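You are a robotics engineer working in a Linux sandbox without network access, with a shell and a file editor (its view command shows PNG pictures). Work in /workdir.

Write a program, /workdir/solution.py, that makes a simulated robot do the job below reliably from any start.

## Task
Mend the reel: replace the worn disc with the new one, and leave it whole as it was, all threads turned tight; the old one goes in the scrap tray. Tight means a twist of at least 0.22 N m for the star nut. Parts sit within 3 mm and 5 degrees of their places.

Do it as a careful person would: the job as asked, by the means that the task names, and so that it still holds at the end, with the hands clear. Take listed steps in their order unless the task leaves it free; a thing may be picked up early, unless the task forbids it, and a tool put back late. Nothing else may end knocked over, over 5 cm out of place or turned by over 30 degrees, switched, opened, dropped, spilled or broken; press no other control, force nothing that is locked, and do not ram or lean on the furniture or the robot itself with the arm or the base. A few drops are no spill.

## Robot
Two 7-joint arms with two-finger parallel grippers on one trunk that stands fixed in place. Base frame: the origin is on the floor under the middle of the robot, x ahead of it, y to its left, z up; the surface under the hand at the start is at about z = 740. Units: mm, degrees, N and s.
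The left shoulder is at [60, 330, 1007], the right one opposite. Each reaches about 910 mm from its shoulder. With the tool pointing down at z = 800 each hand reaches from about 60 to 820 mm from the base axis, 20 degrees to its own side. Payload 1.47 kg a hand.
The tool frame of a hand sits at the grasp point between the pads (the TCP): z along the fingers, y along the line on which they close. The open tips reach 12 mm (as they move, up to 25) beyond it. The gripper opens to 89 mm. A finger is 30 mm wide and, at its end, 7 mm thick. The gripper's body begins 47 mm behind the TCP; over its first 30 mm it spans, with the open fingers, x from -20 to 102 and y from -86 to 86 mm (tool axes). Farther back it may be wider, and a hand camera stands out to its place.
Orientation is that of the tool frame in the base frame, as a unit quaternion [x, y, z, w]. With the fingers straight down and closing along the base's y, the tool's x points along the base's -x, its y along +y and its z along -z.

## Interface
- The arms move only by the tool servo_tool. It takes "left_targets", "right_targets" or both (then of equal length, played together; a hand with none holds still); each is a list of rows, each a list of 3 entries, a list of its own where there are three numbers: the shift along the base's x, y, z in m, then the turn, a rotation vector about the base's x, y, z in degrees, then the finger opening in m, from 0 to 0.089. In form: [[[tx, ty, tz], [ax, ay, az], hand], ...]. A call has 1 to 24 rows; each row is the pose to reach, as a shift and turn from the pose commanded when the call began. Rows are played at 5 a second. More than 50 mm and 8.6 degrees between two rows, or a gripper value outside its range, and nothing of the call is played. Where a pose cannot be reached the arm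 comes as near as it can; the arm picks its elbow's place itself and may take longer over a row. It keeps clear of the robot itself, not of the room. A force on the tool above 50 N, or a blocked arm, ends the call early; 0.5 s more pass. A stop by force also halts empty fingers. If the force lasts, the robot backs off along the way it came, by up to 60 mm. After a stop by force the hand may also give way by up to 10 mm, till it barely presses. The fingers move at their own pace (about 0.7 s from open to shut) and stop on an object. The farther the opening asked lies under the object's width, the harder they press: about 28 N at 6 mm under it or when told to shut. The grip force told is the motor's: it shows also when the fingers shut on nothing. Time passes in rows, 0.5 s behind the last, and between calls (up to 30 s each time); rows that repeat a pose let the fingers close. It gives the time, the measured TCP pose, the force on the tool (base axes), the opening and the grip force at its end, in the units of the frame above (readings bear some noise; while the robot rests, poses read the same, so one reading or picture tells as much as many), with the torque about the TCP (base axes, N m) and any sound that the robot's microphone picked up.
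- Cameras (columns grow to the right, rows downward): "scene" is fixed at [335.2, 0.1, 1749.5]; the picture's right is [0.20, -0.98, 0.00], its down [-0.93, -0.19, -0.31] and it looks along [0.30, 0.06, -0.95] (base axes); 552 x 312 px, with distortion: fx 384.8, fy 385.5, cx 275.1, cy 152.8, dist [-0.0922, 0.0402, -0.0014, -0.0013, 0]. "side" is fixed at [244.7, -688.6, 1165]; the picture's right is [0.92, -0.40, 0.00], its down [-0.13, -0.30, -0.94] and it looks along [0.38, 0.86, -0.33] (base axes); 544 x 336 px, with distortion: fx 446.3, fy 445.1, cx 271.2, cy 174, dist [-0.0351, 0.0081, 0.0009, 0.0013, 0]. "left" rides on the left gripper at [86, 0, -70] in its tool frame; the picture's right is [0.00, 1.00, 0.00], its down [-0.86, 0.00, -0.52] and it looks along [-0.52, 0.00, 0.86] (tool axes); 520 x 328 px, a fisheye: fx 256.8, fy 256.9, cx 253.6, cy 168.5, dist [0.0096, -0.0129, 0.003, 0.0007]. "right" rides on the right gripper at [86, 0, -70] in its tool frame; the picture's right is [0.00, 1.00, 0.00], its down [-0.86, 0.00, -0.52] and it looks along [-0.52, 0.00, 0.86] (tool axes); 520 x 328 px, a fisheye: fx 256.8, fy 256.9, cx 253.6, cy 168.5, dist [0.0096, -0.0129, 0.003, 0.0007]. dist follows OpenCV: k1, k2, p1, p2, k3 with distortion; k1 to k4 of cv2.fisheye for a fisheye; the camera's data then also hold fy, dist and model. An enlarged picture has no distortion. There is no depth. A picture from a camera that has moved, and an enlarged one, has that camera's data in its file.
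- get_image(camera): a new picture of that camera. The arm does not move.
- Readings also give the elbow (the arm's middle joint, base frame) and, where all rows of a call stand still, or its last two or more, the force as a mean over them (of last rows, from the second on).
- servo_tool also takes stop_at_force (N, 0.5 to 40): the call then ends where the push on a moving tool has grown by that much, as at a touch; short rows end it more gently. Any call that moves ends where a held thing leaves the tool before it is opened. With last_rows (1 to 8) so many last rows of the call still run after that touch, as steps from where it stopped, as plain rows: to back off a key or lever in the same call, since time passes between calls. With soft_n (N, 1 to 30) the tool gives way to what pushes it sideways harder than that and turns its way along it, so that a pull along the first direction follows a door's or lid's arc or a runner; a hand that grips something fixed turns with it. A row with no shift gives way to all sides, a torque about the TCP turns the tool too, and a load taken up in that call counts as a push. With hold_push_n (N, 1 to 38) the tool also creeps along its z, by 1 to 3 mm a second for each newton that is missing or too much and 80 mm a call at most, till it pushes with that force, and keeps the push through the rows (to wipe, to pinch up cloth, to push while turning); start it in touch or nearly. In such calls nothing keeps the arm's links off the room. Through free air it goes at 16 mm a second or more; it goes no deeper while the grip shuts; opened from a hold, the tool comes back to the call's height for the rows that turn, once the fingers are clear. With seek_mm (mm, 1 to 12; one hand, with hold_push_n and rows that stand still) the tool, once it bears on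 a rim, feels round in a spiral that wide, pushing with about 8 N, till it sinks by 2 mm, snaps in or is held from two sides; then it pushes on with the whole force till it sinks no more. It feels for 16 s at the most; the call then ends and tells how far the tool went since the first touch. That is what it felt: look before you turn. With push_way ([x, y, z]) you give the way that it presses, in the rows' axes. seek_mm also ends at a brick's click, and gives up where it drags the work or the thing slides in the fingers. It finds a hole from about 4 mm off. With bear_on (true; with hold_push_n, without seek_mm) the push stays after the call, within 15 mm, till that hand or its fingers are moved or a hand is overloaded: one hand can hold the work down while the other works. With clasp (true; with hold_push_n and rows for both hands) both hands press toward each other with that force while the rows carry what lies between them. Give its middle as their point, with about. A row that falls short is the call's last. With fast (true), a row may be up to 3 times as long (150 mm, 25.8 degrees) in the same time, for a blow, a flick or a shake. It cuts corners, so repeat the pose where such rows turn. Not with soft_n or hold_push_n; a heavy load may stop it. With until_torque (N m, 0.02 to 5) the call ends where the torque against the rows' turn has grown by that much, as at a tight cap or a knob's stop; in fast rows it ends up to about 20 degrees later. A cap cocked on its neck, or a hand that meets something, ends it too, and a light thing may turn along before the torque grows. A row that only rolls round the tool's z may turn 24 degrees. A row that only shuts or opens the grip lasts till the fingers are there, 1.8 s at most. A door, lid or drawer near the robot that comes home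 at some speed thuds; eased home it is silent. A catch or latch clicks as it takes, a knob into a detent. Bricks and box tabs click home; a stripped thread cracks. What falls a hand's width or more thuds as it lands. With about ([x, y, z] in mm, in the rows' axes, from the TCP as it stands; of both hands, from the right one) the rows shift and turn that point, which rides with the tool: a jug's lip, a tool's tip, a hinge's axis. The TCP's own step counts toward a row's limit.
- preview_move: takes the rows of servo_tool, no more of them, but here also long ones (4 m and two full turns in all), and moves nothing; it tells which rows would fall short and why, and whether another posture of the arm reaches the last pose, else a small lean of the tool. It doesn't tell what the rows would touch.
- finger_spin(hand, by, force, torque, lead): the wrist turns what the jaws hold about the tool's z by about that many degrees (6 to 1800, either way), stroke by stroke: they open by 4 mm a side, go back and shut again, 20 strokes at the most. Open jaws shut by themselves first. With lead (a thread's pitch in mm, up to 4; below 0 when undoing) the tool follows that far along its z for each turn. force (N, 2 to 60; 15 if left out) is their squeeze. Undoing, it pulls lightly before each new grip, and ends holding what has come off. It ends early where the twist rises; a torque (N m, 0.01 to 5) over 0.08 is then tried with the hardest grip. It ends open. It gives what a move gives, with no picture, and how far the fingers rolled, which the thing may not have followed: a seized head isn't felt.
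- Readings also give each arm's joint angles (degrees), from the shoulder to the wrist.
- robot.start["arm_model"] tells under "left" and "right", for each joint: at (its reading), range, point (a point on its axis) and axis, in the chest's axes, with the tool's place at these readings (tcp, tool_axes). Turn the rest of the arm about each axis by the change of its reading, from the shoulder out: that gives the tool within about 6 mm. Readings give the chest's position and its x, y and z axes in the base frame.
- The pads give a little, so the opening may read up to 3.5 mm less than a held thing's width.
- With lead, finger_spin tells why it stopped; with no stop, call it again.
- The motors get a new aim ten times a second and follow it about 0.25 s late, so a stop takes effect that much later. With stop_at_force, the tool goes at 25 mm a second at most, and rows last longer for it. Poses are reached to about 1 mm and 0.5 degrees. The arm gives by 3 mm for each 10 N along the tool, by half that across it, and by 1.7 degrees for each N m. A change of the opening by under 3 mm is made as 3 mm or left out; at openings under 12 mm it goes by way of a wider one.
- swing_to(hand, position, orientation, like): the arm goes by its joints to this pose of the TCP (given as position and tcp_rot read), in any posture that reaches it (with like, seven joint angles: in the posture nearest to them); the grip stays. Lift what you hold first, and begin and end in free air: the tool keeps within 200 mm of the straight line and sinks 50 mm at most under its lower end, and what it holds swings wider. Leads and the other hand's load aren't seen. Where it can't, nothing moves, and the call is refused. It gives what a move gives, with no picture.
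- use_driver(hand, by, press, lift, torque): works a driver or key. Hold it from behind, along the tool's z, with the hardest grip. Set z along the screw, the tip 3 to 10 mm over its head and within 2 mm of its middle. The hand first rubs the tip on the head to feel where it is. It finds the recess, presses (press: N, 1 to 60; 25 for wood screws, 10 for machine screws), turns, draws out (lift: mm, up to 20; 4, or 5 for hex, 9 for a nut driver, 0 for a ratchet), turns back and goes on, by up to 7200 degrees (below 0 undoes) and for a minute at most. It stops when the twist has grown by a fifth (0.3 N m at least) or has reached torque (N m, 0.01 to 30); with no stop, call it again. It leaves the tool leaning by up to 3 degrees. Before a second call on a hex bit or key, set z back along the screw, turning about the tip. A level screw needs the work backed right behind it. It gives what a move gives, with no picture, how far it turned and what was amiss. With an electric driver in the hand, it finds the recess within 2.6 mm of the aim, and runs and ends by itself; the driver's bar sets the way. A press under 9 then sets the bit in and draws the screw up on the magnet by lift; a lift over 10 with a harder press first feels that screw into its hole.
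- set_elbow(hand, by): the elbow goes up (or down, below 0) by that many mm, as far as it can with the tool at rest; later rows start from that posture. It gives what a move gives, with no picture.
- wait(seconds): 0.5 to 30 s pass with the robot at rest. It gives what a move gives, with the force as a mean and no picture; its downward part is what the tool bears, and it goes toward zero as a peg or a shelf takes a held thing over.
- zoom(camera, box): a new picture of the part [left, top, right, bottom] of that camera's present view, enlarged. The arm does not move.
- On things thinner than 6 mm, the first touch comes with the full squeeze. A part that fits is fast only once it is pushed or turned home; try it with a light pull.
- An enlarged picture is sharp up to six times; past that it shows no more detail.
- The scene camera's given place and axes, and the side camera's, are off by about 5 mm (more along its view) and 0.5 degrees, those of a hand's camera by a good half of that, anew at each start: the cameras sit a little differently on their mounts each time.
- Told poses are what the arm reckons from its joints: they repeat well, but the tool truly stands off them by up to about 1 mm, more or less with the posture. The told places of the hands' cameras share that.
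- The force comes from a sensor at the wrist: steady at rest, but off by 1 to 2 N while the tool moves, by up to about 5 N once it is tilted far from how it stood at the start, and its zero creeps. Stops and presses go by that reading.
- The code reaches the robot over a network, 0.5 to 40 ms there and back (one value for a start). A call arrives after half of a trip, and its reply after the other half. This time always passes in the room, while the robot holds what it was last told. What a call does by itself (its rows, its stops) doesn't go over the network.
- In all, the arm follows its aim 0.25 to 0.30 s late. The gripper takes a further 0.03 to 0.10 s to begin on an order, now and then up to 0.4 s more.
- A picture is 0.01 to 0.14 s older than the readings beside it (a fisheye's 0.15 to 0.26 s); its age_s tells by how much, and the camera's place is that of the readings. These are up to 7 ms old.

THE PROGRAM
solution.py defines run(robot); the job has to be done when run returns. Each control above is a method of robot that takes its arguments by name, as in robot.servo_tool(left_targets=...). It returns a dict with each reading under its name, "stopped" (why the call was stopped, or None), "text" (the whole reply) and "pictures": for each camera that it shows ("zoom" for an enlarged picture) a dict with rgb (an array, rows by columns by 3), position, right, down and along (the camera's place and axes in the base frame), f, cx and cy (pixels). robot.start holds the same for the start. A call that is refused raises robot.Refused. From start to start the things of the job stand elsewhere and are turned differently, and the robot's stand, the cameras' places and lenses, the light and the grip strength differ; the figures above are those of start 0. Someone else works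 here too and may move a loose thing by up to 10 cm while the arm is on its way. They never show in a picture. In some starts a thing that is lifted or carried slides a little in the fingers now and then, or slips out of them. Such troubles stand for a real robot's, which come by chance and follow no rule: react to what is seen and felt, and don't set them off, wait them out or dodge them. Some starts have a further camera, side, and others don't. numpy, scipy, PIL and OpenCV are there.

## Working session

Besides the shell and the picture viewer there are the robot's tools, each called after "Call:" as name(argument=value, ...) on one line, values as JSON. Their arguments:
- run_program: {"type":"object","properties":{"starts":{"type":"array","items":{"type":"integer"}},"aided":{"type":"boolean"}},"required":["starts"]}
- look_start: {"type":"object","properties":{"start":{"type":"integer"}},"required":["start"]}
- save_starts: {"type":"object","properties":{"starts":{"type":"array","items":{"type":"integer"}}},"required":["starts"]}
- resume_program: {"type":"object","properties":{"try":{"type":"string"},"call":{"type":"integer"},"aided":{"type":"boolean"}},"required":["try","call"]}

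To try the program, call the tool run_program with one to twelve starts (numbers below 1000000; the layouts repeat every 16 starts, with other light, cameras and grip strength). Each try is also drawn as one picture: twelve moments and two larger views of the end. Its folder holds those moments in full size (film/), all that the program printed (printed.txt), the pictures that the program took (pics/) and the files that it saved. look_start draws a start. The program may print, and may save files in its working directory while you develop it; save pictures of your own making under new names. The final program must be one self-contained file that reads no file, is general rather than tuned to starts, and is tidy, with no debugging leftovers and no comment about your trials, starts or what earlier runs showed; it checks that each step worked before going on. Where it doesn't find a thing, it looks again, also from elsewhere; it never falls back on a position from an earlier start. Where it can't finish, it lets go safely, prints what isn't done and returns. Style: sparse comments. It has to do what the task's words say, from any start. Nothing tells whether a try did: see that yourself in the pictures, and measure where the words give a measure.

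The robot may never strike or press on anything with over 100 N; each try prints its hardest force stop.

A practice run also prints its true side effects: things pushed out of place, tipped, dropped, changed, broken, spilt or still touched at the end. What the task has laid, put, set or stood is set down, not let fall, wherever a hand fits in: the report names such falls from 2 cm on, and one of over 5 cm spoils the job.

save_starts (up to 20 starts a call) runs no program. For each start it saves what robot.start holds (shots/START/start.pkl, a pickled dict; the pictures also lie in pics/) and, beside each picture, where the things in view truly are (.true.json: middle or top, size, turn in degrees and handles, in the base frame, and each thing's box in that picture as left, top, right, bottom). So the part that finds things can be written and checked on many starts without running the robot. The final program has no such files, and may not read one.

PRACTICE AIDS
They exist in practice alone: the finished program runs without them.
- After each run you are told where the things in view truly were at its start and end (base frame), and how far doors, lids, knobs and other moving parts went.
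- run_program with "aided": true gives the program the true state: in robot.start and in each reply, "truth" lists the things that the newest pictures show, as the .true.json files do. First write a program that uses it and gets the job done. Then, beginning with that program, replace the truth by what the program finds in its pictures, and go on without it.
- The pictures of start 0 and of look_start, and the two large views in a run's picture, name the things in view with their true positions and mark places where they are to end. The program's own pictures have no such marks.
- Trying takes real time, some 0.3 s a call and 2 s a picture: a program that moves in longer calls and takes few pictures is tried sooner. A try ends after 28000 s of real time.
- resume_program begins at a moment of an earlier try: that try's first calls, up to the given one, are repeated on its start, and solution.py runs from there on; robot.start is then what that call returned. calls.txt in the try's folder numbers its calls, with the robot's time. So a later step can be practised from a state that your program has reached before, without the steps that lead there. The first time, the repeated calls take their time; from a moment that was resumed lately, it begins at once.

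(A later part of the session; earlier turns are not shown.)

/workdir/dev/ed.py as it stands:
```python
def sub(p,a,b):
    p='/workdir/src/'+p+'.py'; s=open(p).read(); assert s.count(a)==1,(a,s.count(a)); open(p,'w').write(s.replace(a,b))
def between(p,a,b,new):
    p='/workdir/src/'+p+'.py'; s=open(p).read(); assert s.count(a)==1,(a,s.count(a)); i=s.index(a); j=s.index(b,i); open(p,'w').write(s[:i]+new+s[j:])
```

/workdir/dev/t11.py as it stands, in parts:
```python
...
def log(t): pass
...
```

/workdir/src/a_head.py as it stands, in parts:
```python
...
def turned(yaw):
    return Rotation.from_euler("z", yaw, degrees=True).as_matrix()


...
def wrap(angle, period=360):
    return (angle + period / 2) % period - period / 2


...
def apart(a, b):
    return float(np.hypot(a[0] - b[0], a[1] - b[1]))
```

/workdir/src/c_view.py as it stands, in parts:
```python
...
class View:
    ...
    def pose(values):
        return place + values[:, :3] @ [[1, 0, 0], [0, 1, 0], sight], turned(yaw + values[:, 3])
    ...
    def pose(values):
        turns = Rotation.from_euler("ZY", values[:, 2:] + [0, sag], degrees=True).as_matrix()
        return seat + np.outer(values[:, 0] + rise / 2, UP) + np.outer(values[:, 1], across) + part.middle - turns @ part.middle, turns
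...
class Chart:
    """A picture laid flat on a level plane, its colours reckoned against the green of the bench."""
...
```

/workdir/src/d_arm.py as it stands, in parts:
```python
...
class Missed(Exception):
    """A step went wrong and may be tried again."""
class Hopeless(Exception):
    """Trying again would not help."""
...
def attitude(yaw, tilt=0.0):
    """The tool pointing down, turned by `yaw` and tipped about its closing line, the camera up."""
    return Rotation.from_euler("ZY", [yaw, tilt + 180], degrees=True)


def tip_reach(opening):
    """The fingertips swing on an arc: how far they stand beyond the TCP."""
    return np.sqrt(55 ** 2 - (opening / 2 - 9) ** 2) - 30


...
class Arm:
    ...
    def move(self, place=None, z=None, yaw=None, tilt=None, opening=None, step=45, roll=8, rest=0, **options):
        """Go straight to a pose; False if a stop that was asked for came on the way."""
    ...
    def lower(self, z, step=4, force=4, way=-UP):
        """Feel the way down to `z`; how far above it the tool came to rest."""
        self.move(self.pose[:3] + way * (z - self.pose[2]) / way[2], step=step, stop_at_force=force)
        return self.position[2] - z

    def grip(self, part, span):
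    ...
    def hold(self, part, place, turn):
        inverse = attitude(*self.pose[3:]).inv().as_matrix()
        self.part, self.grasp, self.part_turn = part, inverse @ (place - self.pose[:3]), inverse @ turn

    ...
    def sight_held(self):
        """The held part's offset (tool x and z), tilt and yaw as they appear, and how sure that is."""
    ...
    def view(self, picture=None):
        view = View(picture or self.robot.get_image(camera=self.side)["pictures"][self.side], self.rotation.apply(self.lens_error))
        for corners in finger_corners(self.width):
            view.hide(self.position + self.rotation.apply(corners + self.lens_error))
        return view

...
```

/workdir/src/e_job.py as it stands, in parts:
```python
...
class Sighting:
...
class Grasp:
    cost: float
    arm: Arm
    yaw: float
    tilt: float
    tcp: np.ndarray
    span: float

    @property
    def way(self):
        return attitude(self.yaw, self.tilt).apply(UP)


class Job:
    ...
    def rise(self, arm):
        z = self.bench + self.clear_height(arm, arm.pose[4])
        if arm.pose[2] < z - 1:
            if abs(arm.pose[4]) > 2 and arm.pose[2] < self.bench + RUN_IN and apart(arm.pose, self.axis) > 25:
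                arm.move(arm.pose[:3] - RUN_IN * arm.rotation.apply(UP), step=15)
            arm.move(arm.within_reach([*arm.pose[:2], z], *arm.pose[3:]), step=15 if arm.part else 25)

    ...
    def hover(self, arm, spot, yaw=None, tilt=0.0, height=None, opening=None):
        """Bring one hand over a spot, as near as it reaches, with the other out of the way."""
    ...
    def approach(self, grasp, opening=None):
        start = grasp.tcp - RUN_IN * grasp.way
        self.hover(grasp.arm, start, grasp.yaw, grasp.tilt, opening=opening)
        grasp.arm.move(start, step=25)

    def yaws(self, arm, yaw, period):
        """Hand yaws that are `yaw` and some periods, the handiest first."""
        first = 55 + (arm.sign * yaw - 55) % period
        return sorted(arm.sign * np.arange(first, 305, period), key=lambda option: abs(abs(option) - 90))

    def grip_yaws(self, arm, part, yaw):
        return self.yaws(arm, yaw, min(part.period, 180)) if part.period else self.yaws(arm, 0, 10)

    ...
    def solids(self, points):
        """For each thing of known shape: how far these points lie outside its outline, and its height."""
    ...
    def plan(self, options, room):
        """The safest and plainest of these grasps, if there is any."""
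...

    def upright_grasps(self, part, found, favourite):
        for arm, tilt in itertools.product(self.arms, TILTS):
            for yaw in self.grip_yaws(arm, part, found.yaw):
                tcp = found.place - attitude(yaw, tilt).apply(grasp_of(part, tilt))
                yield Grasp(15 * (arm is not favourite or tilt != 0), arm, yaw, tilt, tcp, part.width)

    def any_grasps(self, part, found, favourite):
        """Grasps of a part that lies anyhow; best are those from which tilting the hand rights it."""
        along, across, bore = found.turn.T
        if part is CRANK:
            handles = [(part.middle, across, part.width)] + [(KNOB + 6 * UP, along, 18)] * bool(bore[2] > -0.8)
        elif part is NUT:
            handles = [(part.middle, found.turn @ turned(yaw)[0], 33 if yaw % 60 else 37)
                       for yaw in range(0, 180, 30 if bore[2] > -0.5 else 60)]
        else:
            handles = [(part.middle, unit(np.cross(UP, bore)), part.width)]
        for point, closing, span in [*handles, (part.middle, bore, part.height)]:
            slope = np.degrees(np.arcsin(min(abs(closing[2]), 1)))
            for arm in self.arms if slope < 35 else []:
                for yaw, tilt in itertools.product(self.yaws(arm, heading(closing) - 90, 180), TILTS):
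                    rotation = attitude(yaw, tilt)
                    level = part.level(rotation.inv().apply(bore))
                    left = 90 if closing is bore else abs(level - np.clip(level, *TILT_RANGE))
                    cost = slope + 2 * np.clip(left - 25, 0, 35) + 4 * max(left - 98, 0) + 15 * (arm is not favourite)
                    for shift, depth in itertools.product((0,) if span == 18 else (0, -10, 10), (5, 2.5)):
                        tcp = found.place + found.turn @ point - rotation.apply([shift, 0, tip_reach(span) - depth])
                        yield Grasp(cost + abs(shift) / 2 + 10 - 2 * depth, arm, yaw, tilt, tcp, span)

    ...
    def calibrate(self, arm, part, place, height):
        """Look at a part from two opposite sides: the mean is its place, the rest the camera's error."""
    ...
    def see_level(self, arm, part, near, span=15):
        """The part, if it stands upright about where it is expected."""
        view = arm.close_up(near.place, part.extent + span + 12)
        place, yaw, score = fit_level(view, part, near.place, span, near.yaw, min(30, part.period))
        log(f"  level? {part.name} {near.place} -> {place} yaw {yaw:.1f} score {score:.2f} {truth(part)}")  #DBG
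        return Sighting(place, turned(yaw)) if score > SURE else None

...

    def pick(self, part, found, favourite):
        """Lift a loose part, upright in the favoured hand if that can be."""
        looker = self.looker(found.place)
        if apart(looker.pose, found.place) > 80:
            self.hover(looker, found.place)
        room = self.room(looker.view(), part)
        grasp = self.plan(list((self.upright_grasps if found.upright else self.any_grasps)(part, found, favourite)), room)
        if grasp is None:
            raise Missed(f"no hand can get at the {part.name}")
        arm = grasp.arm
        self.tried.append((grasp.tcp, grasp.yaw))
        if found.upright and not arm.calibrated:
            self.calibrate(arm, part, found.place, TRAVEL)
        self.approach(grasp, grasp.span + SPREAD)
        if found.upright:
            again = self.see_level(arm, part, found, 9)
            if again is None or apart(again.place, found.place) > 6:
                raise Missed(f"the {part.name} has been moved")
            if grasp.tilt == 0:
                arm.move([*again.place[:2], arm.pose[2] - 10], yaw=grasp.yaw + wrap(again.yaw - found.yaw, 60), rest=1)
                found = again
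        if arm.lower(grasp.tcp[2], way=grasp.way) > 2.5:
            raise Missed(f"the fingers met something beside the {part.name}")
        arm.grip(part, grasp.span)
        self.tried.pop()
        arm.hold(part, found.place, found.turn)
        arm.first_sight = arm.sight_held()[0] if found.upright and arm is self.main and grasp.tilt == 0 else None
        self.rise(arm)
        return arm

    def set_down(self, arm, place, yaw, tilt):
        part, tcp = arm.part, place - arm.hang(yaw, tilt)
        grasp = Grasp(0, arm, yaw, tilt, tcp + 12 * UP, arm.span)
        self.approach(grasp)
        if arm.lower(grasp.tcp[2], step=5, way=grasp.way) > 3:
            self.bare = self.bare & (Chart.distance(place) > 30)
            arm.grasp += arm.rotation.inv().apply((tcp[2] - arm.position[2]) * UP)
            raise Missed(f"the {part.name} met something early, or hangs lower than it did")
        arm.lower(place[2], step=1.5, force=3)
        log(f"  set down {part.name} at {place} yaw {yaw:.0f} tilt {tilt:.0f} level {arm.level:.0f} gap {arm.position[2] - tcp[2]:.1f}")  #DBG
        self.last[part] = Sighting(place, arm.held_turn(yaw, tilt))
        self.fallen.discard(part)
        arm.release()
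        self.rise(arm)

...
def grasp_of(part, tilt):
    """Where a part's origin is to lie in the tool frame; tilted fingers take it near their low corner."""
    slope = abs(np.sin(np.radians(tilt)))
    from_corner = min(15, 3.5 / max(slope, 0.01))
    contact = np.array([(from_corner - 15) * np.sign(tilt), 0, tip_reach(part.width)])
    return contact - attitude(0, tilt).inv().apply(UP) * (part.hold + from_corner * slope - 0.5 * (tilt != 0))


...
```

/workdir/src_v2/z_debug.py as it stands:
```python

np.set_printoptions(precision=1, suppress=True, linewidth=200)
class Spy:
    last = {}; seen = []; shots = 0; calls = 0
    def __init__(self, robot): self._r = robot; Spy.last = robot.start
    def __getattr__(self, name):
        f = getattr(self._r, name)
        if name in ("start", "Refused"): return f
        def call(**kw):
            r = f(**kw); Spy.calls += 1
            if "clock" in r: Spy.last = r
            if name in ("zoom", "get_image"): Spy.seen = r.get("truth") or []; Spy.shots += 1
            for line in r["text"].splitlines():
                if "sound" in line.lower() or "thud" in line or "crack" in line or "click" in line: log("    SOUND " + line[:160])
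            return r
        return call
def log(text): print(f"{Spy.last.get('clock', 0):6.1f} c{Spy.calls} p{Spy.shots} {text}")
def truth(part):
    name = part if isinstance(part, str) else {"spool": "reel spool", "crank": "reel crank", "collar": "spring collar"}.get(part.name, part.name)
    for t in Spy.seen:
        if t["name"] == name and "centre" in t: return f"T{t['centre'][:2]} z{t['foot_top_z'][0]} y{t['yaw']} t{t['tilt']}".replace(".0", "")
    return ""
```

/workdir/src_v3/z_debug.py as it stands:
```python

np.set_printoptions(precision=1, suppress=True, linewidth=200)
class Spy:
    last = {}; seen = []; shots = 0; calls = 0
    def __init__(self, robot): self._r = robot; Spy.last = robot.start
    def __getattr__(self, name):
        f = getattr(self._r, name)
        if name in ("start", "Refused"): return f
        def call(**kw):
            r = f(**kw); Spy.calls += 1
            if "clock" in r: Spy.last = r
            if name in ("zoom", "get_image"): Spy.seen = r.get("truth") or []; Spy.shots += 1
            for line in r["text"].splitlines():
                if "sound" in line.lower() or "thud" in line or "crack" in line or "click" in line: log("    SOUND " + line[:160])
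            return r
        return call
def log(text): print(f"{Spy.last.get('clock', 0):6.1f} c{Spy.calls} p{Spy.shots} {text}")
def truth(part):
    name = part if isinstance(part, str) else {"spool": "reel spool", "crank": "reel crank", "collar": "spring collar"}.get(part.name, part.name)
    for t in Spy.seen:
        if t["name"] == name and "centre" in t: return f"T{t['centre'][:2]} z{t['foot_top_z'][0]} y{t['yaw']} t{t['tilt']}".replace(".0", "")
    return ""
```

```bash
cd /workdir && python3 - <<'E'
import sys; sys.path.insert(0,'dev')
from ed import *
sub('e_job','''    span: float

    @property
    def way''','''    span: float
    plain: bool = False     # straight down on the middle of an upright part

    @property
    def way''')
between('e_job','    def upright_grasps(','    def any_grasps(','''    def upright_grasps(self, part, found, favourite):
        for arm, tilt, shift in itertools.product(self.arms, TILTS, (0, -9, 9)):
            plain = tilt == shift == 0
            for yaw in self.grip_yaws(arm, part, found.yaw) if shift * tilt == 0 else []:
                tcp = found.place - attitude(yaw, tilt).apply(grasp_of(part, tilt) + [shift, 0, 0])
                yield Grasp(15 * (arm is not favourite or not plain) + abs(shift), arm, yaw, tilt, tcp, part.width, plain)

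''')
between('e_job','    def pick(self','    def set_down(','''    def pick(self, part, found, favourite):
        """Lift a loose part, upright in the favoured hand if that can be."""
        looker = self.looker(found.place)
        if apart(looker.pose, found.place) > 80:
            self.hover(looker, found.place)
        room = self.room(looker.view(), part)
        grasp = self.plan(list((self.upright_grasps if found.upright else self.any_grasps)(part, found, favourite)), room)
        if grasp is None or sum(apart(spot, grasp.tcp) < 25 for spot, _ in self.tried) > 2:
            self.drag(part, found, room)
            raise Missed(f"no hand could get at the {part.name} where it lay")
        arm = grasp.arm
        self.tried.append((grasp.tcp, grasp.yaw))
        if found.upright and not arm.calibrated:
            self.calibrate(arm, part, found.place, TRAVEL)
        self.approach(grasp, grasp.span + SPREAD)
        if found.upright:
            again = self.see_level(arm, part, found, 9)
            if again is None or apart(again.place, found.place) > 6:
                raise Missed(f"the {part.name} has been moved")
            if grasp.plain:
                arm.move([*again.place[:2], arm.pose[2] - 10], yaw=grasp.yaw + wrap(again.yaw - found.yaw, 60), rest=1)
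                found = again
        if arm.lower(grasp.tcp[2], way=grasp.way) > 2.5:
            raise Missed(f"the fingers met something beside the {part.name}")
        arm.grip(part, grasp.span)
        self.tried.clear()
        arm.hold(part, found.place, found.turn)
        arm.first_sight = arm.sight_held()[0] if grasp.plain and arm is self.main else None
        self.rise(arm)
        return arm

    def drag(self, part, found, room):
        """Draw a part a little way towards open room, the shut fingertips bearing on its top."""
        points, middle = found.points(part), found.place + found.turn @ part.middle
        top = points[points[:, 2] > points[:, 2].max() - 2][::6]
        options = [Grasp(apart(point, middle), arm, yaw, tilt, point - attitude(yaw, tilt).apply(tip_reach(0) * UP) + 4 * UP, 0)
                   for arm in self.arms for yaw in self.yaws(arm, 0, 30) for tilt in (0, -18, 18) for point in [*top, top.mean(0)]]
        self.tried.clear()
        press = self.plan(options, room)
        if press is None:
            raise Hopeless(f"the {part.name} lies out of reach")

        def clearance(way):
            path = middle + np.outer([7, 14, 21], way)
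            gaps = [outside for outside, height in self.solids(path) if self.bench + height > points[:, 2].min() + 3]
            return np.min([*gaps, Chart.at(self.card_gap, path) - 40], axis=0).sum()
        way = max(turned(np.arange(0, 360, 15))[:, :, 0], key=clearance)
        self.approach(press, 0)
        press.arm.lower(press.tcp[2] + 4, way=press.way)
        press.arm.lower(press.tcp[2] - 12, step=1.5, force=3)
        press.arm.move(press.arm.pose[:3] + 22 * way, step=2, hold_push_n=3, push_way=[0, 0, -1])
        log(f"  drag {part.name} at {press.tcp} way {way} -> {press.arm.position}")  #DBG
        self.last[part] = Sighting(middle + 22 * way, UNKNOWN)

''')
E
timeout 570 python3 dev/t11.py | cut -c1-110 | grep " t180\| t  "
```

```text
4_start0/d_cran t  1 [-165.72    2.32    0.  ]   l yaw   85 tilt   0 span 22 cost   0 risk  62 lvl    0 | l ya
5_start1/d_cran t  1 [-85.11  90.59   0.  ]      l yaw  104 tilt   0 span 22 cost   0 risk   0 lvl    0 | l ya
5_start10/d_col t  0 [-78.65  54.03   0.  ]      l yaw  190 tilt   0 span 22 cost   3 risk   0 lvl    0 | l ya
5_start10/d_wor t  0 [-29.17   9.74  27.51]      l yaw  140 tilt   0 span 38 cost   2 risk   0 lvl    0 | l ya
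5_start13/d_col t180 [-66.    63.34   0.  ]      l yaw  300 tilt   0 span 22 cost  31 risk   0 lvl    0 | l ya
5_start13/d_sta t180 [-167.51   49.78   12.83]   l yaw  116 tilt -28 span 37 cost 109 risk   0 lvl  152 | l ya
5_start2/d_star t180 [-133.3   -64.7    11.91]   l yaw  128 tilt -28 span 37 cost 109 risk   2 lvl  152 | l ya
5_start3/d_worn t180 [-77.18 -36.21   0.  ]      r yaw -150 tilt   0 span 38 cost  26 risk  21 lvl    0 | l ya
5_start4/d_coll t180 [-62.58  28.2    0.  ]      NONE | NONE 0.8s
5_start4/d_cran t  1 [   6.21 -103.47    0.  ]   l yaw  102 tilt   0 span 22 cost   0 risk  37 lvl    0 | l ya
5_start5/d_coll t  0 [-75.08  53.25   0.  ]      r yaw -170 tilt   0 span 22 cost  27 risk  16 lvl    0 | r ya
5_start5/d_worn t180 [-86.91   6.92   0.  ]      l yaw  150 tilt   0 span 38 cost   2 risk  62 lvl    0 | l ya
5_start8/d_spoo t  0 [-78.41  38.6    0.  ]      l yaw  170 tilt   0 span 54 cost  27 risk   0 lvl    0 | r ya
5_start8/d_star t180 [-239.2    39.93   13.93]   l yaw  249 tilt -28 span 37 cost 108 risk   0 lvl  153 | l ya
5_start8/d_worn t180 [ 6.24 82.14  0.  ]         l yaw   90 tilt   0 span 38 cost   0 risk  62 lvl    0 | l ya
```

```bash
cd /workdir; wc -l src/*.py dev/*.py solution.py; ls runs | tail -15; cat dev/build.py; cat dev/inject.py
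```

```text
    55 src/a_head.py
   113 src/b_parts.py
   315 src/c_view.py
   239 src/d_arm.py
   763 src/e_job.py
    25 src/z_debug.py
    54 dev/base.py
    82 dev/base2.py
     6 dev/build.py
    23 dev/crop.py
    30 dev/dd.py
    52 dev/drops.py
     4 dev/ed.py
    19 dev/geo.py
    30 dev/inject.py
    32 dev/kin.py
    13 dev/mont.py
    10 dev/pm.py
    23 dev/t1.py
    16 dev/t10.py
    29 dev/t11.py
    24 dev/t12.py
    14 dev/t13.py
    33 dev/t14.py
    25 dev/t2.py
    19 dev/t3.py
     5 dev/t4.py
    24 dev/t5.py
     9 dev/t6.py
    14 dev/t7.py
    12 dev/t8.py
    24 dev/t9.py
    20 dev/u.py
  1105 dev/v1.py
  1137 dev/v2.py
  1508 solution.py
  5906 total
017_start26
017_start27
018_start24
019_start28
019_start29
019_start30
019_start31
019_start32
019_start33
019_start34
019_start35
019_start36
019_start37
019_start38
019_start39
import sys
final='final' in sys.argv
s=''.join(open(f'/workdir/src/{f}.py').read() for f in ('a_head','b_parts','c_view','d_arm','e_job'))
if final: s=''.join(l for l in s.splitlines(True) if not l.rstrip().endswith('#DBG'))
else: s+=open('/workdir/src/z_debug.py').read()
open('/workdir/solution.py','w').write(s); compile(s,'solution.py','exec'); print(len(s.splitlines()),'lines')


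_run = run
class Butter:
    """Practice only: opens the fingers now and then while a part is carried."""
    def __init__(self, robot):
        self._r = robot; self.left = DROPS; self.width = {"left": 89, "right": 89}; self.z = {"left": 1000, "right": 1000}
        self.rng = np.random.default_rng(int(abs(robot.start["pictures"]["scene"]["position"][0]) * 1000) + SEED)
    def __getattr__(self, name):
        f = getattr(self._r, name)
        if name != "servo_tool": return f
        def call(**kw):
            side = "left" if "left_targets" in kw else "right"; rows = kw[side + "_targets"]
            held = [a.part for a in Butter.job.arms if a.side == side][0]
            far = np.linalg.norm(rows[-1][0]) > 0.04
            if held and len(kw) == 1 and far and self.left and self.rng.random() < CHANCES.get(held.name, 0.1):
                self.left -= 1; k = int(self.rng.integers(0, max(1, len(rows) - 1)))
                log(f"INJECT {held.name} row {k} of {len(rows)}")
                f(**{side + "_targets": [[a, b, w + 0.022 * (i >= k)] for i, (a, b, w) in enumerate(rows[:k + 2])]})
                r = dict(f(**{side + "_targets": [[[0, 0, 0], [0, 0, 0], rows[0][2]]] * 2}))
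                r["stopped"] = "stopped: injected"
                return r
            return f(**kw)
        return call
_init = Job.__init__
def _init2(self, robot): _init(self, robot); Butter.job = self
Job.__init__ = _init2
def run(robot): _run(Butter(robot))
DROPS, SEED = 3, 0
CHANCES = {"crank": 0.2, "star nut": 0.16, "collar": 0.12, "spool": 0.12, "worn disc": 0.25, "new disc": 0.2}
```

```bash
cd /workdir; cat src/a_head.py src/b_parts.py
```

```text
"""Mend the fishing reel: strip its spindle, scrap the worn disc, rebuild it with the new one.

Millimetres, degrees and newtons in the base frame. A part's frame has its origin in the
middle of its underside and z along its bore.
"""
import itertools
from dataclasses import dataclass
from functools import partial

import cv2
import numpy as np
from scipy.spatial.transform import Rotation

UP = np.array([0.0, 0.0, 1.0])
UNKNOWN = np.zeros((3, 3))  # the turn of a part that may lie anyhow
BENCH = 740.0       # roughly; it is measured by touch
TRAVEL = 160        # TCP over the bench that clears the reel
RUN_IN = 65         # the last stretch to a place on the bench, along the fingers
PALM = 45           # behind the TCP
SPREAD = 14         # of the open fingers beyond a part's width
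WRIST = 160         # travel of the last joint that is used, either way
TILTS = (0, -8, 8, -13, 13, -18, 18, -23, 23, -28, 28)
TILT_RANGE = (-30, 56)  # in which the hand stays off the bench
OUTLOOKS = ((480, 60), (480, -200), (480, 280), (620, -100), (620, 200), (350, -20), (600, -380), (600, 420))
SURE = 0.45         # share of a part's outline that a picture must show
CHANCE = 0.2        # and what any clutter shows
TIGHT = 0.22        # N m
TWIST = 0.36        # N m, what the nut is drawn to
TRIES = 18


def turned(yaw):
    return Rotation.from_euler("z", yaw, degrees=True).as_matrix()


def heading(vector):
    return float(np.degrees(np.arctan2(vector[1], vector[0])))


def wrap(angle, period=360):
    return (angle + period / 2) % period - period / 2


def outside_box(x, y, half_x, half_y):
    return np.maximum(abs(x) - half_x, abs(y) - half_y)


def unit(vectors):
    return vectors / (np.linalg.norm(vectors, axis=-1, keepdims=True) + 1e-12)


def apart(a, b):
    return float(np.hypot(a[0] - b[0], a[1] - b[1]))


# ---------------------------------------------------------------- the parts

def samples(point, tangent, wall, face, radius=0.0):
    """Rows for points on an edge: place, direction, normals of the two faces that meet there, radius.

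    A radius marks the outline of a round wall, which lies that far beside the point as seen."""
    return np.hstack([*np.broadcast_arrays(point, tangent, wall, face), np.full((len(point), 1), radius)])


def loop(radius, z, count, face, wall=1, x=0.0, lobes=0.0):
    angle = np.linspace(0, 2 * np.pi, count, endpoint=False) + 0.01
    r = radius + lobes * np.cos(6 * angle)
    out = np.stack([np.cos(angle), np.sin(angle), 0 * angle], 1)
    tangent = unit(r[:, None] * np.cross(UP, out) - (6 * lobes * np.sin(6 * angle))[:, None] * out)
    return samples(r[:, None] * out + [x, 0, z], tangent, wall * out, face * UP)


def sides(radius, low, high, x=0.0):
    line = np.linspace([x, 0, low], [x, 0, high], int((high - low) / 3) + 2)
    return np.vstack([samples(line, UP, 0, 0, side * radius) for side in (-1, 1)])


def ridges(radius, low, high):
    return np.vstack([samples(np.linspace(low, high, 4)[:, None] * UP + radius * out, UP, out, 0)
                      for out in turned(np.arange(0, 360, 60))[:, :, 0]])


def bar(first, last, z, face):
    line = np.linspace([first, 0, z], [last, 0, z], (last - first) // 3)
    return np.vstack([samples(line + 5.6 * out, [1, 0, 0], out, face * UP) for out in np.array([[0, -1, 0], [0, 1, 0]])])


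def drum(radius, height, count=48, x=0.0, waist=0.0, foot=0.7):
    return np.vstack([loop(radius - 0.3, height - 0.3, count, 1, x=x), loop(radius - 0.2, foot, count * 2 // 3, -1, x=x),
                      sides(radius - waist, 1.5 + waist, height - 1.5 - waist, x)])


def bore(height, radius=3.7):
    return np.vstack([loop(radius, height, 12, 1, wall=0), loop(radius, 0, 12, -1, wall=0)])


@dataclass(frozen=True, eq=False)
class Part:
    name: str
    width: float        # between the pads
    height: float       # of its top face
    seat: float         # of its underside over the bench, when it is in the reel
    hold: float         # of the fingertips over its underside
    extent: float       # radius that takes in all of it
    colour: str
    edges: np.ndarray
    period: float = 0   # of its outline in yaw; parts with none are round, and alike on both faces

    @property
    def middle(self):
        return UP * self.height / 2

    @property
    def mark(self):
        """The point that bears its colour."""
        return KNOB if self.period == 360 else self.middle

    def lowest(self, turns):
        """Height of its lowest point over its origin."""
        return (turns[..., 2, :] @ self.edges[:, :3].T).min(-1)

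    def level(self, bore):
        """The hand's tilt at which it is upright, if its bore points this way in the tool frame."""
        return wrap(heading((-bore[2], bore[0])) - 25, 360 if self.period else 180) + 25

    def flipped(self, place, turn):
        """The pose that looks most like this one, the other face up."""
        return place + turn[:, 2] * (self.height + 3 * (self.period == 60)), turn * [1, -1, -1]

    def turns(self):
        """All the ways in which it may lie, coarsely."""
        if self.period == 360:
            angles = itertools.product(range(0, 360, 4), (-24, -12, 0, 12, 24), range(0, 360, 30))
            return Rotation.from_euler("ZYX", list(angles), degrees=True).as_matrix()
        angles = [(way, lean, spin) for lean in range(0, 181 if self.period else 91, 10)
                  for spin in range(0, int(self.period) or 1, 12)
                  for way in np.linspace(0, 360, 1 + int(30 * np.sin(np.radians(lean))), endpoint=False)]
        return Rotation.from_euler("ZYZ", angles, degrees=True).as_matrix()


KNOB = np.array([61.0, 0, 19])
DISC_EDGES = np.vstack([drum(19, 9), bore(9)])
NEW_DISC = Part("new disc", 38, 9, 36, 2, 19, "cork", DISC_EDGES)
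WORN_DISC = Part("worn disc", 38, 9, 36, 2, 19, "dark", DISC_EDGES)
SPOOL = Part("spool", 54, 34, 45, 10, 27, "blue or yellow", np.vstack([drum(27, 34, waist=2.5), bore(34)]))
CRANK = Part("crank", 22, 12, 79, 2, 69, "dark", np.vstack([
    drum(10.8, 11.7, 32, foot=0), bore(12, 3.5), drum(7.8, 11.7, 20, x=-34, foot=0.3),
    bar(16, 48, 4, 1), bar(14, 64, 0.6, -1), bar(-24, -14, 4, 1), bar(-24, -14, 0.6, -1),
    loop(9.2, 26.3, 12, 1, wall=0, x=KNOB[0]), loop(5.5, 31.4, 8, 0, x=KNOB[0]), sides(8.6, 13, 26, KNOB[0])]), 360)
COLLAR = Part("collar", 22, 10, 91, 2, 11, "red", np.vstack([drum(11, 10), bore(10)]))
NUT = Part("star nut", 33, 13, 101, 2.5, 19, "gold", np.vstack([
    loop(16, 13, 72, 1, lobes=2.5), loop(16, 3, 72, -1, lobes=2.5), loop(7.8, 0.3, 32, -1, wall=0),
    ridges(18.5, 4.5, 11.5), bore(13, 3.3)]), 60)

TRAY_SIZE = (120, 100, 24)
TRAY_FLOOR = 4
SPINDLE_TOP = 112.6     # over the bench
REEL_BOXES = {          # the middle of the underside, from the spindle's foot, and the size
    "base": ((25, 0, 0), (150, 120, 16)),
    "foot": ((50, 0, 16), (24, 14, 18)),
    "rod": ((75, 4, 15), (28, 326, 28)),
    "ferrule": ((75, -175, 24), (12, 36, 11)),
    "spindle": ((0, 0, 0), (6, 6, SPINDLE_TOP)),
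}
NUT_TRAVEL = 6.3        # along the thread
PITCH = 1.0
```

```bash
cd /workdir; cat src/c_view.py
```

```text
# ---------------------------------------------------------------- pictures

class View:
    """A picture and its camera; `shift` corrects the camera's told place."""

    def __init__(self, picture, shift=0.0):
        self.picture = picture
        self.origin = np.asarray(picture["position"], float) + shift
        self.axes = np.array([picture["right"], picture["down"], picture["along"]], float)
        self.clear = np.ones(picture["rgb"].shape[:2], np.uint8)
        self.fields = {}

    def hide(self, corners):
        cv2.fillConvexPoly(self.clear, cv2.convexHull(self.project(corners).astype(np.int32)), 0)

    def project(self, points):
        pic = self.picture
        x, y, z = np.moveaxis((np.asarray(points, float) - self.origin) @ self.axes.T, -1, 0)
        k = pic.get("dist")
        if pic.get("model") == "fisheye":
            r = np.hypot(x, y) + 1e-9
            t = np.arctan2(r, z)
            scale = t * np.polyval([k[3], k[2], k[1], k[0], 1], t * t) / r
            x, y = x * scale, y * scale
        else:
            x, y = x / np.maximum(z, 1e-3), y / np.maximum(z, 1e-3)
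            if k is not None:
                r2 = np.minimum(x * x + y * y, 1.5)
                scale = np.polyval([k[4], k[1], k[0], 1], r2)
                x, y = (x * scale + 2 * k[2] * x * y + k[3] * (r2 + 2 * x * x),
                        y * scale + 2 * k[3] * x * y + k[2] * (r2 + 2 * y * y))
        return np.stack([pic["f"] * x + pic["cx"], pic.get("fy", pic["f"]) * y + pic["cy"]], -1)

    def scale(self, point):
        """Pixels a millimetre there."""
        return self.picture["f"] / np.linalg.norm(point - self.origin)

    def sample(self, image, pixels):
        grid = pixels.reshape(-1, pixels.shape[-2], 2).astype(np.float32)
        rows = [cv2.remap(image, grid[i:i + 30000], None, cv2.INTER_LINEAR)
                for i in range(0, len(grid), 30000)]
        return np.concatenate(rows).reshape(*pixels.shape[:-1], -1)

    def field(self, blur):
        """Thinned edges as doubled-angle vectors, spread by `blur` pixels."""
        if not self.fields:
            image = np.sqrt(self.picture["rgb"].astype(np.float32) + 6)
            image = cv2.GaussianBlur(image, (0, 0), 1.4)
            gx, gy = (cv2.Sobel(image, cv2.CV_32F, *d) for d in ((1, 0), (0, 1)))
            doubled = np.stack([(gx * gx - gy * gy).sum(2), 2 * (gx * gy).sum(2)], -1)
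            power = np.linalg.norm(doubled, axis=2) + 1e-9
            strength = np.sqrt(power)
            angle = np.arctan2(doubled[..., 1], doubled[..., 0]) / 2
            floor = max(0.5, 2 * float(np.median(strength)))
            thin = cv2.Canny(*((100 * strength * f(angle)).astype(np.int16) for f in (np.cos, np.sin)),
                             80 * floor, 100 * floor, L2gradient=True) > 0
            self.fields[0] = doubled * (thin * strength / (strength + floor) / power)[..., None]
        blur = round(max(blur, 1.0), 1)
        if blur not in self.fields:
            spread = cv2.GaussianBlur(self.fields[0], (0, 0), blur) * (2.5 * blur)
            size = np.linalg.norm(spread, axis=2, keepdims=True) + 1e-9
            self.fields[blur] = (spread * np.tanh(1.5 * size) / size).astype(np.float32)
        return self.fields[blur]

    def trace(self, edges, places, turns):
        """Pixels of the edges at each of these poses, and the field's weights there: none where they are hidden."""
        point, tangent, wall, face = (edges[:, i:i + 3] @ turns.transpose(0, 2, 1) for i in (0, 3, 6, 9))
        point, radius = point + places[:, None], edges[:, 12]
        sight = unit(self.origin - point)
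        shown = ((wall * sight).sum(-1) > 0.35) | ((face * sight).sum(-1) > 0.15)
        if radius.any():
            beside = np.cross(tangent, sight)
            shown |= (radius != 0) & (np.linalg.norm(beside, axis=-1) > 0.75)
            point = point + radius[:, None] * unit(beside)
        pixels = self.project(point)
        du, dv = np.moveaxis(unit(self.project(point + 0.1 * tangent) - pixels), -1, 0)
        weights = np.stack([dv * dv - du * du, -2 * du * dv], -1) * (shown / shown.sum(1, keepdims=True))[..., None]
        return pixels, weights

    def match(self, edges, places, turns, blur):
        """How well the edges, put at each of these poses, lie on the picture's edges (0 to 1)."""
        pixels, weights = self.trace(edges, places, turns)
        return (self.sample(self.field(blur * self.scale(places[0])), pixels) * weights).sum((1, 2))

    def at_height(self, points, z):
        """What lies at this height and appears where these points do."""
        rays = np.array(points) - self.origin
        return self.origin + rays * ((z - self.origin[2]) / rays[..., 2])[..., None]

    def search(self, part, mark, span, bench):
        """Fits, the best first, of a part that rests anyhow with its mark within `span` of this point as seen."""
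        turns, sight = part.turns(), unit(mark - self.origin)
        steps = np.arange(-span, span + 1, 1.6)
        marks = mark + np.array(list(itertools.product(steps, steps))) @ unit(np.cross(sight, self.axes[[1, 0]]))
        field, shifts = self.field(1.1 * self.scale(mark)), (self.project(marks) - self.project(mark)).astype(np.float32)
        supports = bench + np.array([0, 14] if part is CRANK else [0, 14, 28])
        turns, heights = np.tile(turns, (len(supports), 1, 1)), np.repeat(supports, len(turns))
        heights = heights + (turns @ part.mark)[:, 2] - part.lowest(turns)
        pixels, weights = (a.astype(np.float32) for a in
                           self.trace(part.edges[::2], self.at_height(mark, heights) - turns @ part.mark, turns))
        scores = np.array([np.einsum("tnc,tnc->t", self.sample(field, pixels + shift), weights) for shift in shifts])
        scores, found = (scores - CHANCE) * np.sqrt(weights.any(2).sum(1), dtype=np.float32), []
        for _ in range(6):
            i, j = np.unravel_index(np.argmax(scores), scores.shape)
            found.append(fit_anyhow([self], part, self.at_height(marks[i], heights[j]) - turns[j] @ part.mark, turns[j], bench))
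            alike = (turns[:, :, 2] @ turns[j, :, 2] > 0.93) & ((turns[:, :, 0] @ turns[j, :, 0] > 0.98) | (part is not CRANK))
            scores[np.ix_(np.linalg.norm(marks - marks[i], axis=1) < 6, alike)] = -np.inf
        return sorted(found, key=lambda fit: -fit[0])

    def fit(self, edges, pose, spans, steps):
        """Best values, and their score, for `pose` (rows of values -> places, turns) within ±spans."""
        steps = np.where(np.array(spans) > 0, steps, 0.0)
        axes = [np.arange(-(span // step), span // step + 1) * step if span else [0.0]
                for span, step in zip(spans, steps)]
        values = np.array(list(itertools.product(*axes)))
        edges = edges[self.trace(edges, *pose(values[::len(values) // 40 + 1]))[1].any((0, 2))]
        scores = np.concatenate([self.match(edges[::2], *pose(values[i:i + 3000]), 1.0)
                                 for i in range(0, len(values), 3000)])
        around = np.unique(np.array(list(itertools.product((-1, 0, 1), repeat=len(steps)))) * steps, axis=0)
        results = []
        for _ in range(4):
            best = values[np.argmax(scores)]
            scores[(np.abs(values - best) <= 1.5 * steps).all(1)] = -1
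            for size, blur in ((0.5, 0.6), (0.25, 0.35), (0.1, 0.3)):
                for _ in range(6):
                    near = best + size * around
                    fine = self.match(edges, *pose(near), blur)
                    best, before = near[np.argmax(fine)], best
                    if np.allclose(best, before):
                        break
            results.append((float(fine.max()), best))
        score, best = max(results, key=lambda result: result[0])
        return best, score


def fit_level(view, part, place, span, yaw=0.0, swing=None, depth=0.0):
    """Place, yaw and score of an upright part near `place`; `depth` frees its height."""
    sight = (view.origin - place) / (view.origin - place)[2]

    def pose(values):
        return place + values[:, :3] @ [[1, 0, 0], [0, 1, 0], sight], turned(yaw + values[:, 3])
    swing = part.period / 2 if swing is None else swing
    best, score = view.fit(part.edges, pose, (span, span, depth, swing),
                           (1.5, 1.5, 5.0, 130 / (part.extent + 3)))
    return pose(best[None])[0][0], yaw + best[3], score


def fit_on_axis(view, part, seat, rise):
    """Height over its seat, yaw and score of a part on the spindle; the crank may sag there."""
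    def pose(values):
        turns = Rotation.from_euler("ZY", values[:, 2:] + [0, sag], degrees=True).as_matrix()
        return seat + np.outer(values[:, 0] + rise / 2, UP) + np.outer(values[:, 1], across) + part.middle - turns @ part.middle, turns
    across, sag = view.axes[0] * [1, 1, 0], 4 * (part is CRANK)
    best, score = view.fit(part.edges, pose, (rise / 2 + 3, 1.5, part.period / 2, sag), (2.0, 1.5, 130 / (part.extent + 3), 4.0))
    return best[0] + rise / 2, best[2], score


def fit_held(view, part, place, yaw, closing):
    """Place, tilt about the closing line, yaw and score of a part between the pads."""
    face = place + part.height * UP
    sight = (view.origin - face) / np.linalg.norm(view.origin - face)
    across = np.cross(closing, sight)

    def pose(values):
        turns = Rotation.from_rotvec(np.outer(values[:, 2], closing), degrees=True).as_matrix()
        places = face + values[:, [0, 1, 4]] @ [across, sight, closing] - part.height * turns[:, :, 2]
        return places, turns @ turned(yaw + values[:, 3])
    swing = 4 if part is CRANK else 0
    best, score = view.fit(part.edges, pose, (9, 8, 20, swing, 0.5), (1.2, 4.0, 4.0, 2.0, 1.0))
    return pose(best[None])[0][0], best[2], yaw + best[3], score


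def fit_anyhow(views, part, place, turn, bench):
    """Weight of evidence, score, place and turn of a part that lies anyhow, from its rough pose in the first view."""
    def best(places, turns, blur):
        scores = np.mean([view.match(part.edges, places, turns, blur) for view in views], axis=0)
        scores -= 0.03 * np.maximum(bench - 3 - places[:, 2] - part.lowest(turns), 0)
        return places[np.argmax(scores)], turns[np.argmax(scores)], float(scores.max())
    random, sight = np.random.default_rng(0), unit(place - views[0].origin)
    if len(views) > 1:
        place, turn, _ = best(place + np.outer(np.arange(-24, 25), sight), np.tile(turn, (49, 1, 1)), 1.2)
    for size, blur in np.repeat([(2.0, 1.2), (1.0, 0.8), (0.4, 0.6 if len(views) > 1 else 0.4)], 6, axis=0):
        shift, spin, depth = random.normal(size=(3, 120, 3)) * size * (random.random((3, 120, 3)) < 0.6)
        shift, spin = 0.6 * shift + 3 * depth[:, :1] * sight, spin / min(part.extent, 20)
        shift[0] = spin[0] = 0
        turns = turn @ Rotation.from_rotvec(spin * ([1, 0.4, 0.3] if part is CRANK else 1)).as_matrix()
        place, turn, score = best(place + (turn - turns) @ part.middle + shift, turns, blur)
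    shown = sum(view.trace(part.edges, place[None], turn[None])[1].any(2).sum() for view in views)
    return (score - CHANCE) * np.sqrt(shown), score, place, turn


def fit_all_round(views, part, mark, bench):
    """The same from several views, when only the place of the part's mark is roughly known."""
    fits = []
    for i, view in enumerate(views):
        for _, _, place, turn in view.search(part, mark, 9, bench)[:2]:
            for pose in [(place, turn)] + [part.flipped(place, turn)] * bool(part.period):
                fits.append(fit_anyhow(views[i:] + views[:i], part, *pose, bench))
    return max(fits, key=lambda fit: fit[0])


class Chart:
    """A picture laid flat on a level plane, its colours reckoned against the green of the bench."""

    CELL = 2.0
    XY = np.stack(np.meshgrid(np.arange(200, 1000, CELL), np.arange(-620, 620, CELL), indexing="ij"), -1)

    def __init__(self, view, z):
        self.view, self.z = view, z
        pixels = view.project(self.points(z))
        rgb = view.sample(view.picture["rgb"], pixels).astype(np.float32)
        red, green, blue = np.moveaxis(rgb, -1, 0)
        greenish = (green > 1.08 * red) & (green > 1.03 * blue) & (green > 40)
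        bench = np.median(rgb[greenish], axis=0) if greenish.sum() > 500 else np.array([90, 120, 90])
        ratio = np.log((rgb + 8) / (bench + 8))
        warm, cool = ratio[..., 0] - ratio[..., 1], ratio[..., 2] - ratio[..., 1]
        light = np.log((rgb.sum(-1) + 1) / bench.sum())
        bare = (abs(warm) < 0.13) & (abs(cool) < 0.2) & (light > -1.1)
        self.seen = view.sample(view.clear, pixels)[..., 0] > 0
        self.bare = (cv2.medianBlur(bare.astype(np.uint8), 5) > 0) & self.seen
        self.masks = {
            "cork": (warm > 0.36) & (warm < 0.75) & (cool < -0.12) & (cool > -0.7) & (light > -0.3),
            "dark": (warm < 0.92) & (cool < 0.45) & (light < 1.3 * np.minimum(cool, 0) - np.where(warm > 0.17, 0.1, 0.9)),
            "gold": (warm > 0.2) & (warm < 0.75) & ((cool < -0.9) | (light > 0.55 + 0.6 * cool) & (cool < 0.05)),
            "red": warm > 0.92,
            "blue": (cool > 0.45) & (warm < 0),
            "yellow": (warm > 0.03) & (warm < 0.33) & (cool < -0.45) & (light > -0.6),
            "paper": (warm > 0.13) & (warm < 0.45) & (cool > -0.05) & (cool < 0.4) & (light > 0.15),
        }
        self.masks["blue or yellow"] = self.masks["blue"] | self.masks["yellow"]

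    @classmethod
    def points(cls, z):
        return np.dstack([cls.XY, np.full(cls.XY.shape[:2], z)])

    @classmethod
    def share(cls, mask, outer, inner=-1):
        """For each cell, the share of the ring around it that the mask covers."""
        steps = np.arange(-(outer // cls.CELL), outer // cls.CELL + 1) * cls.CELL
        radius = np.hypot(*np.meshgrid(steps, steps))
        ring = ((radius <= outer) & (radius > inner)).astype(np.float32)
        return cv2.filter2D(mask.astype(np.float32), -1, ring / ring.sum())

    @classmethod
    def distance(cls, point):
        return np.linalg.norm(cls.XY - np.asarray(point)[:2], axis=-1)

    @classmethod
    def signed_distance(cls, mask):
        """From the mask's edge, below zero inside it."""
        outside, inside = (cv2.distanceTransform(m.astype(np.uint8), cv2.DIST_L2, 5) for m in (~mask, mask))
        return np.minimum(outside, 1000) * cls.CELL - inside * cls.CELL

    @classmethod
    def grown(cls, mask, *steps):
        for step in steps:
            mask = cls.signed_distance(mask) < step
        return mask

    @classmethod
    def at(cls, layer, points):
        cells = np.rint((np.asarray(points)[..., :2] - cls.XY[0, 0]) / cls.CELL).astype(int)
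        cells = np.clip(cells, 0, np.array(layer.shape) - 1)
        return layer[cells[..., 0], cells[..., 1]]

    @classmethod
    def peaks(cls, score, least, count=4):
        found = []
        while len(found) < count and score.max() > least:
            point = cls.XY[np.unravel_index(np.argmax(score), score.shape)]
            found.append((point, float(score.max())))
            score = np.where(cls.distance(point) < 30, 0, score)
        return found

    def spots(self, part, bonus=0.0):
        """Likely places of a part's mark, each with a score."""
        mask, radius = self.masks[part.colour], part.width / 2
        inside = 0.75 * self.share(mask, 0.7 * radius) + 0.25 * self.share(mask, radius)
        around = self.share(mask, radius + 20, radius + 10) + self.share(self.masks["paper"], 60)
        return self.peaks(np.where(inside > 0.15, inside - around + bonus, 0), 0.2)

    def behind(self, points):
        """Where on the chart these points appear."""
        return self.view.at_height(points, self.z)

    def cover(self, points):
        """The cells that a body with these corners hides."""
        cells = np.rint((self.behind(points)[:, :2] - self.XY[0, 0]) / self.CELL).astype(np.int32)
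        return cv2.fillConvexPoly(np.zeros(self.bare.shape, np.uint8), cv2.convexHull(cells[:, ::-1]), 1) > 0

    def cover_box(self, middle, turn, size):
        return self.cover(middle + (np.array(list(itertools.product((-0.5, 0.5), (-0.5, 0.5), (0, 1)))) * size) @ turn.T)

    def in_tray(self, place):
        """Whether the tray's red lies all round a disc."""
        return self.at(self.share(self.masks["red"], 28, 22), place) > 0.6

    def reels(self):
        """Likely places of the whole reel: the spool's blue beside its yellow line."""
        blue, yellow = (self.share(self.masks[colour], 32) for colour in ("blue", "yellow"))
        return self.peaks(np.sqrt(np.maximum(blue * yellow, 0)) - 0.3 * self.share(self.masks["paper"], 50), 0.04)

    def trays(self):
        """Middle and heading of the long side of each red patch of the tray's size."""
        red = cv2.morphologyEx(self.masks["red"].astype(np.uint8), cv2.MORPH_OPEN, np.ones((5, 5), np.uint8))
        found = []
        for outline in cv2.findContours(red, cv2.RETR_EXTERNAL, cv2.CHAIN_APPROX_SIMPLE)[0]:
            points = self.XY[outline[:, 0, 1], outline[:, 0, 0]].astype(np.float32)
            middle, (a, b), angle = cv2.minAreaRect(points)
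            misfit = abs(max(a, b) - TRAY_SIZE[0]) + abs(min(a, b) - TRAY_SIZE[1])
            if misfit < 35 and cv2.contourArea(points) > 0.7 * a * b:
                found.append((misfit, np.array(middle), angle if a > b else angle + 90))
        return [tray[1:] for tray in sorted(found, key=lambda tray: tray[0])]
```

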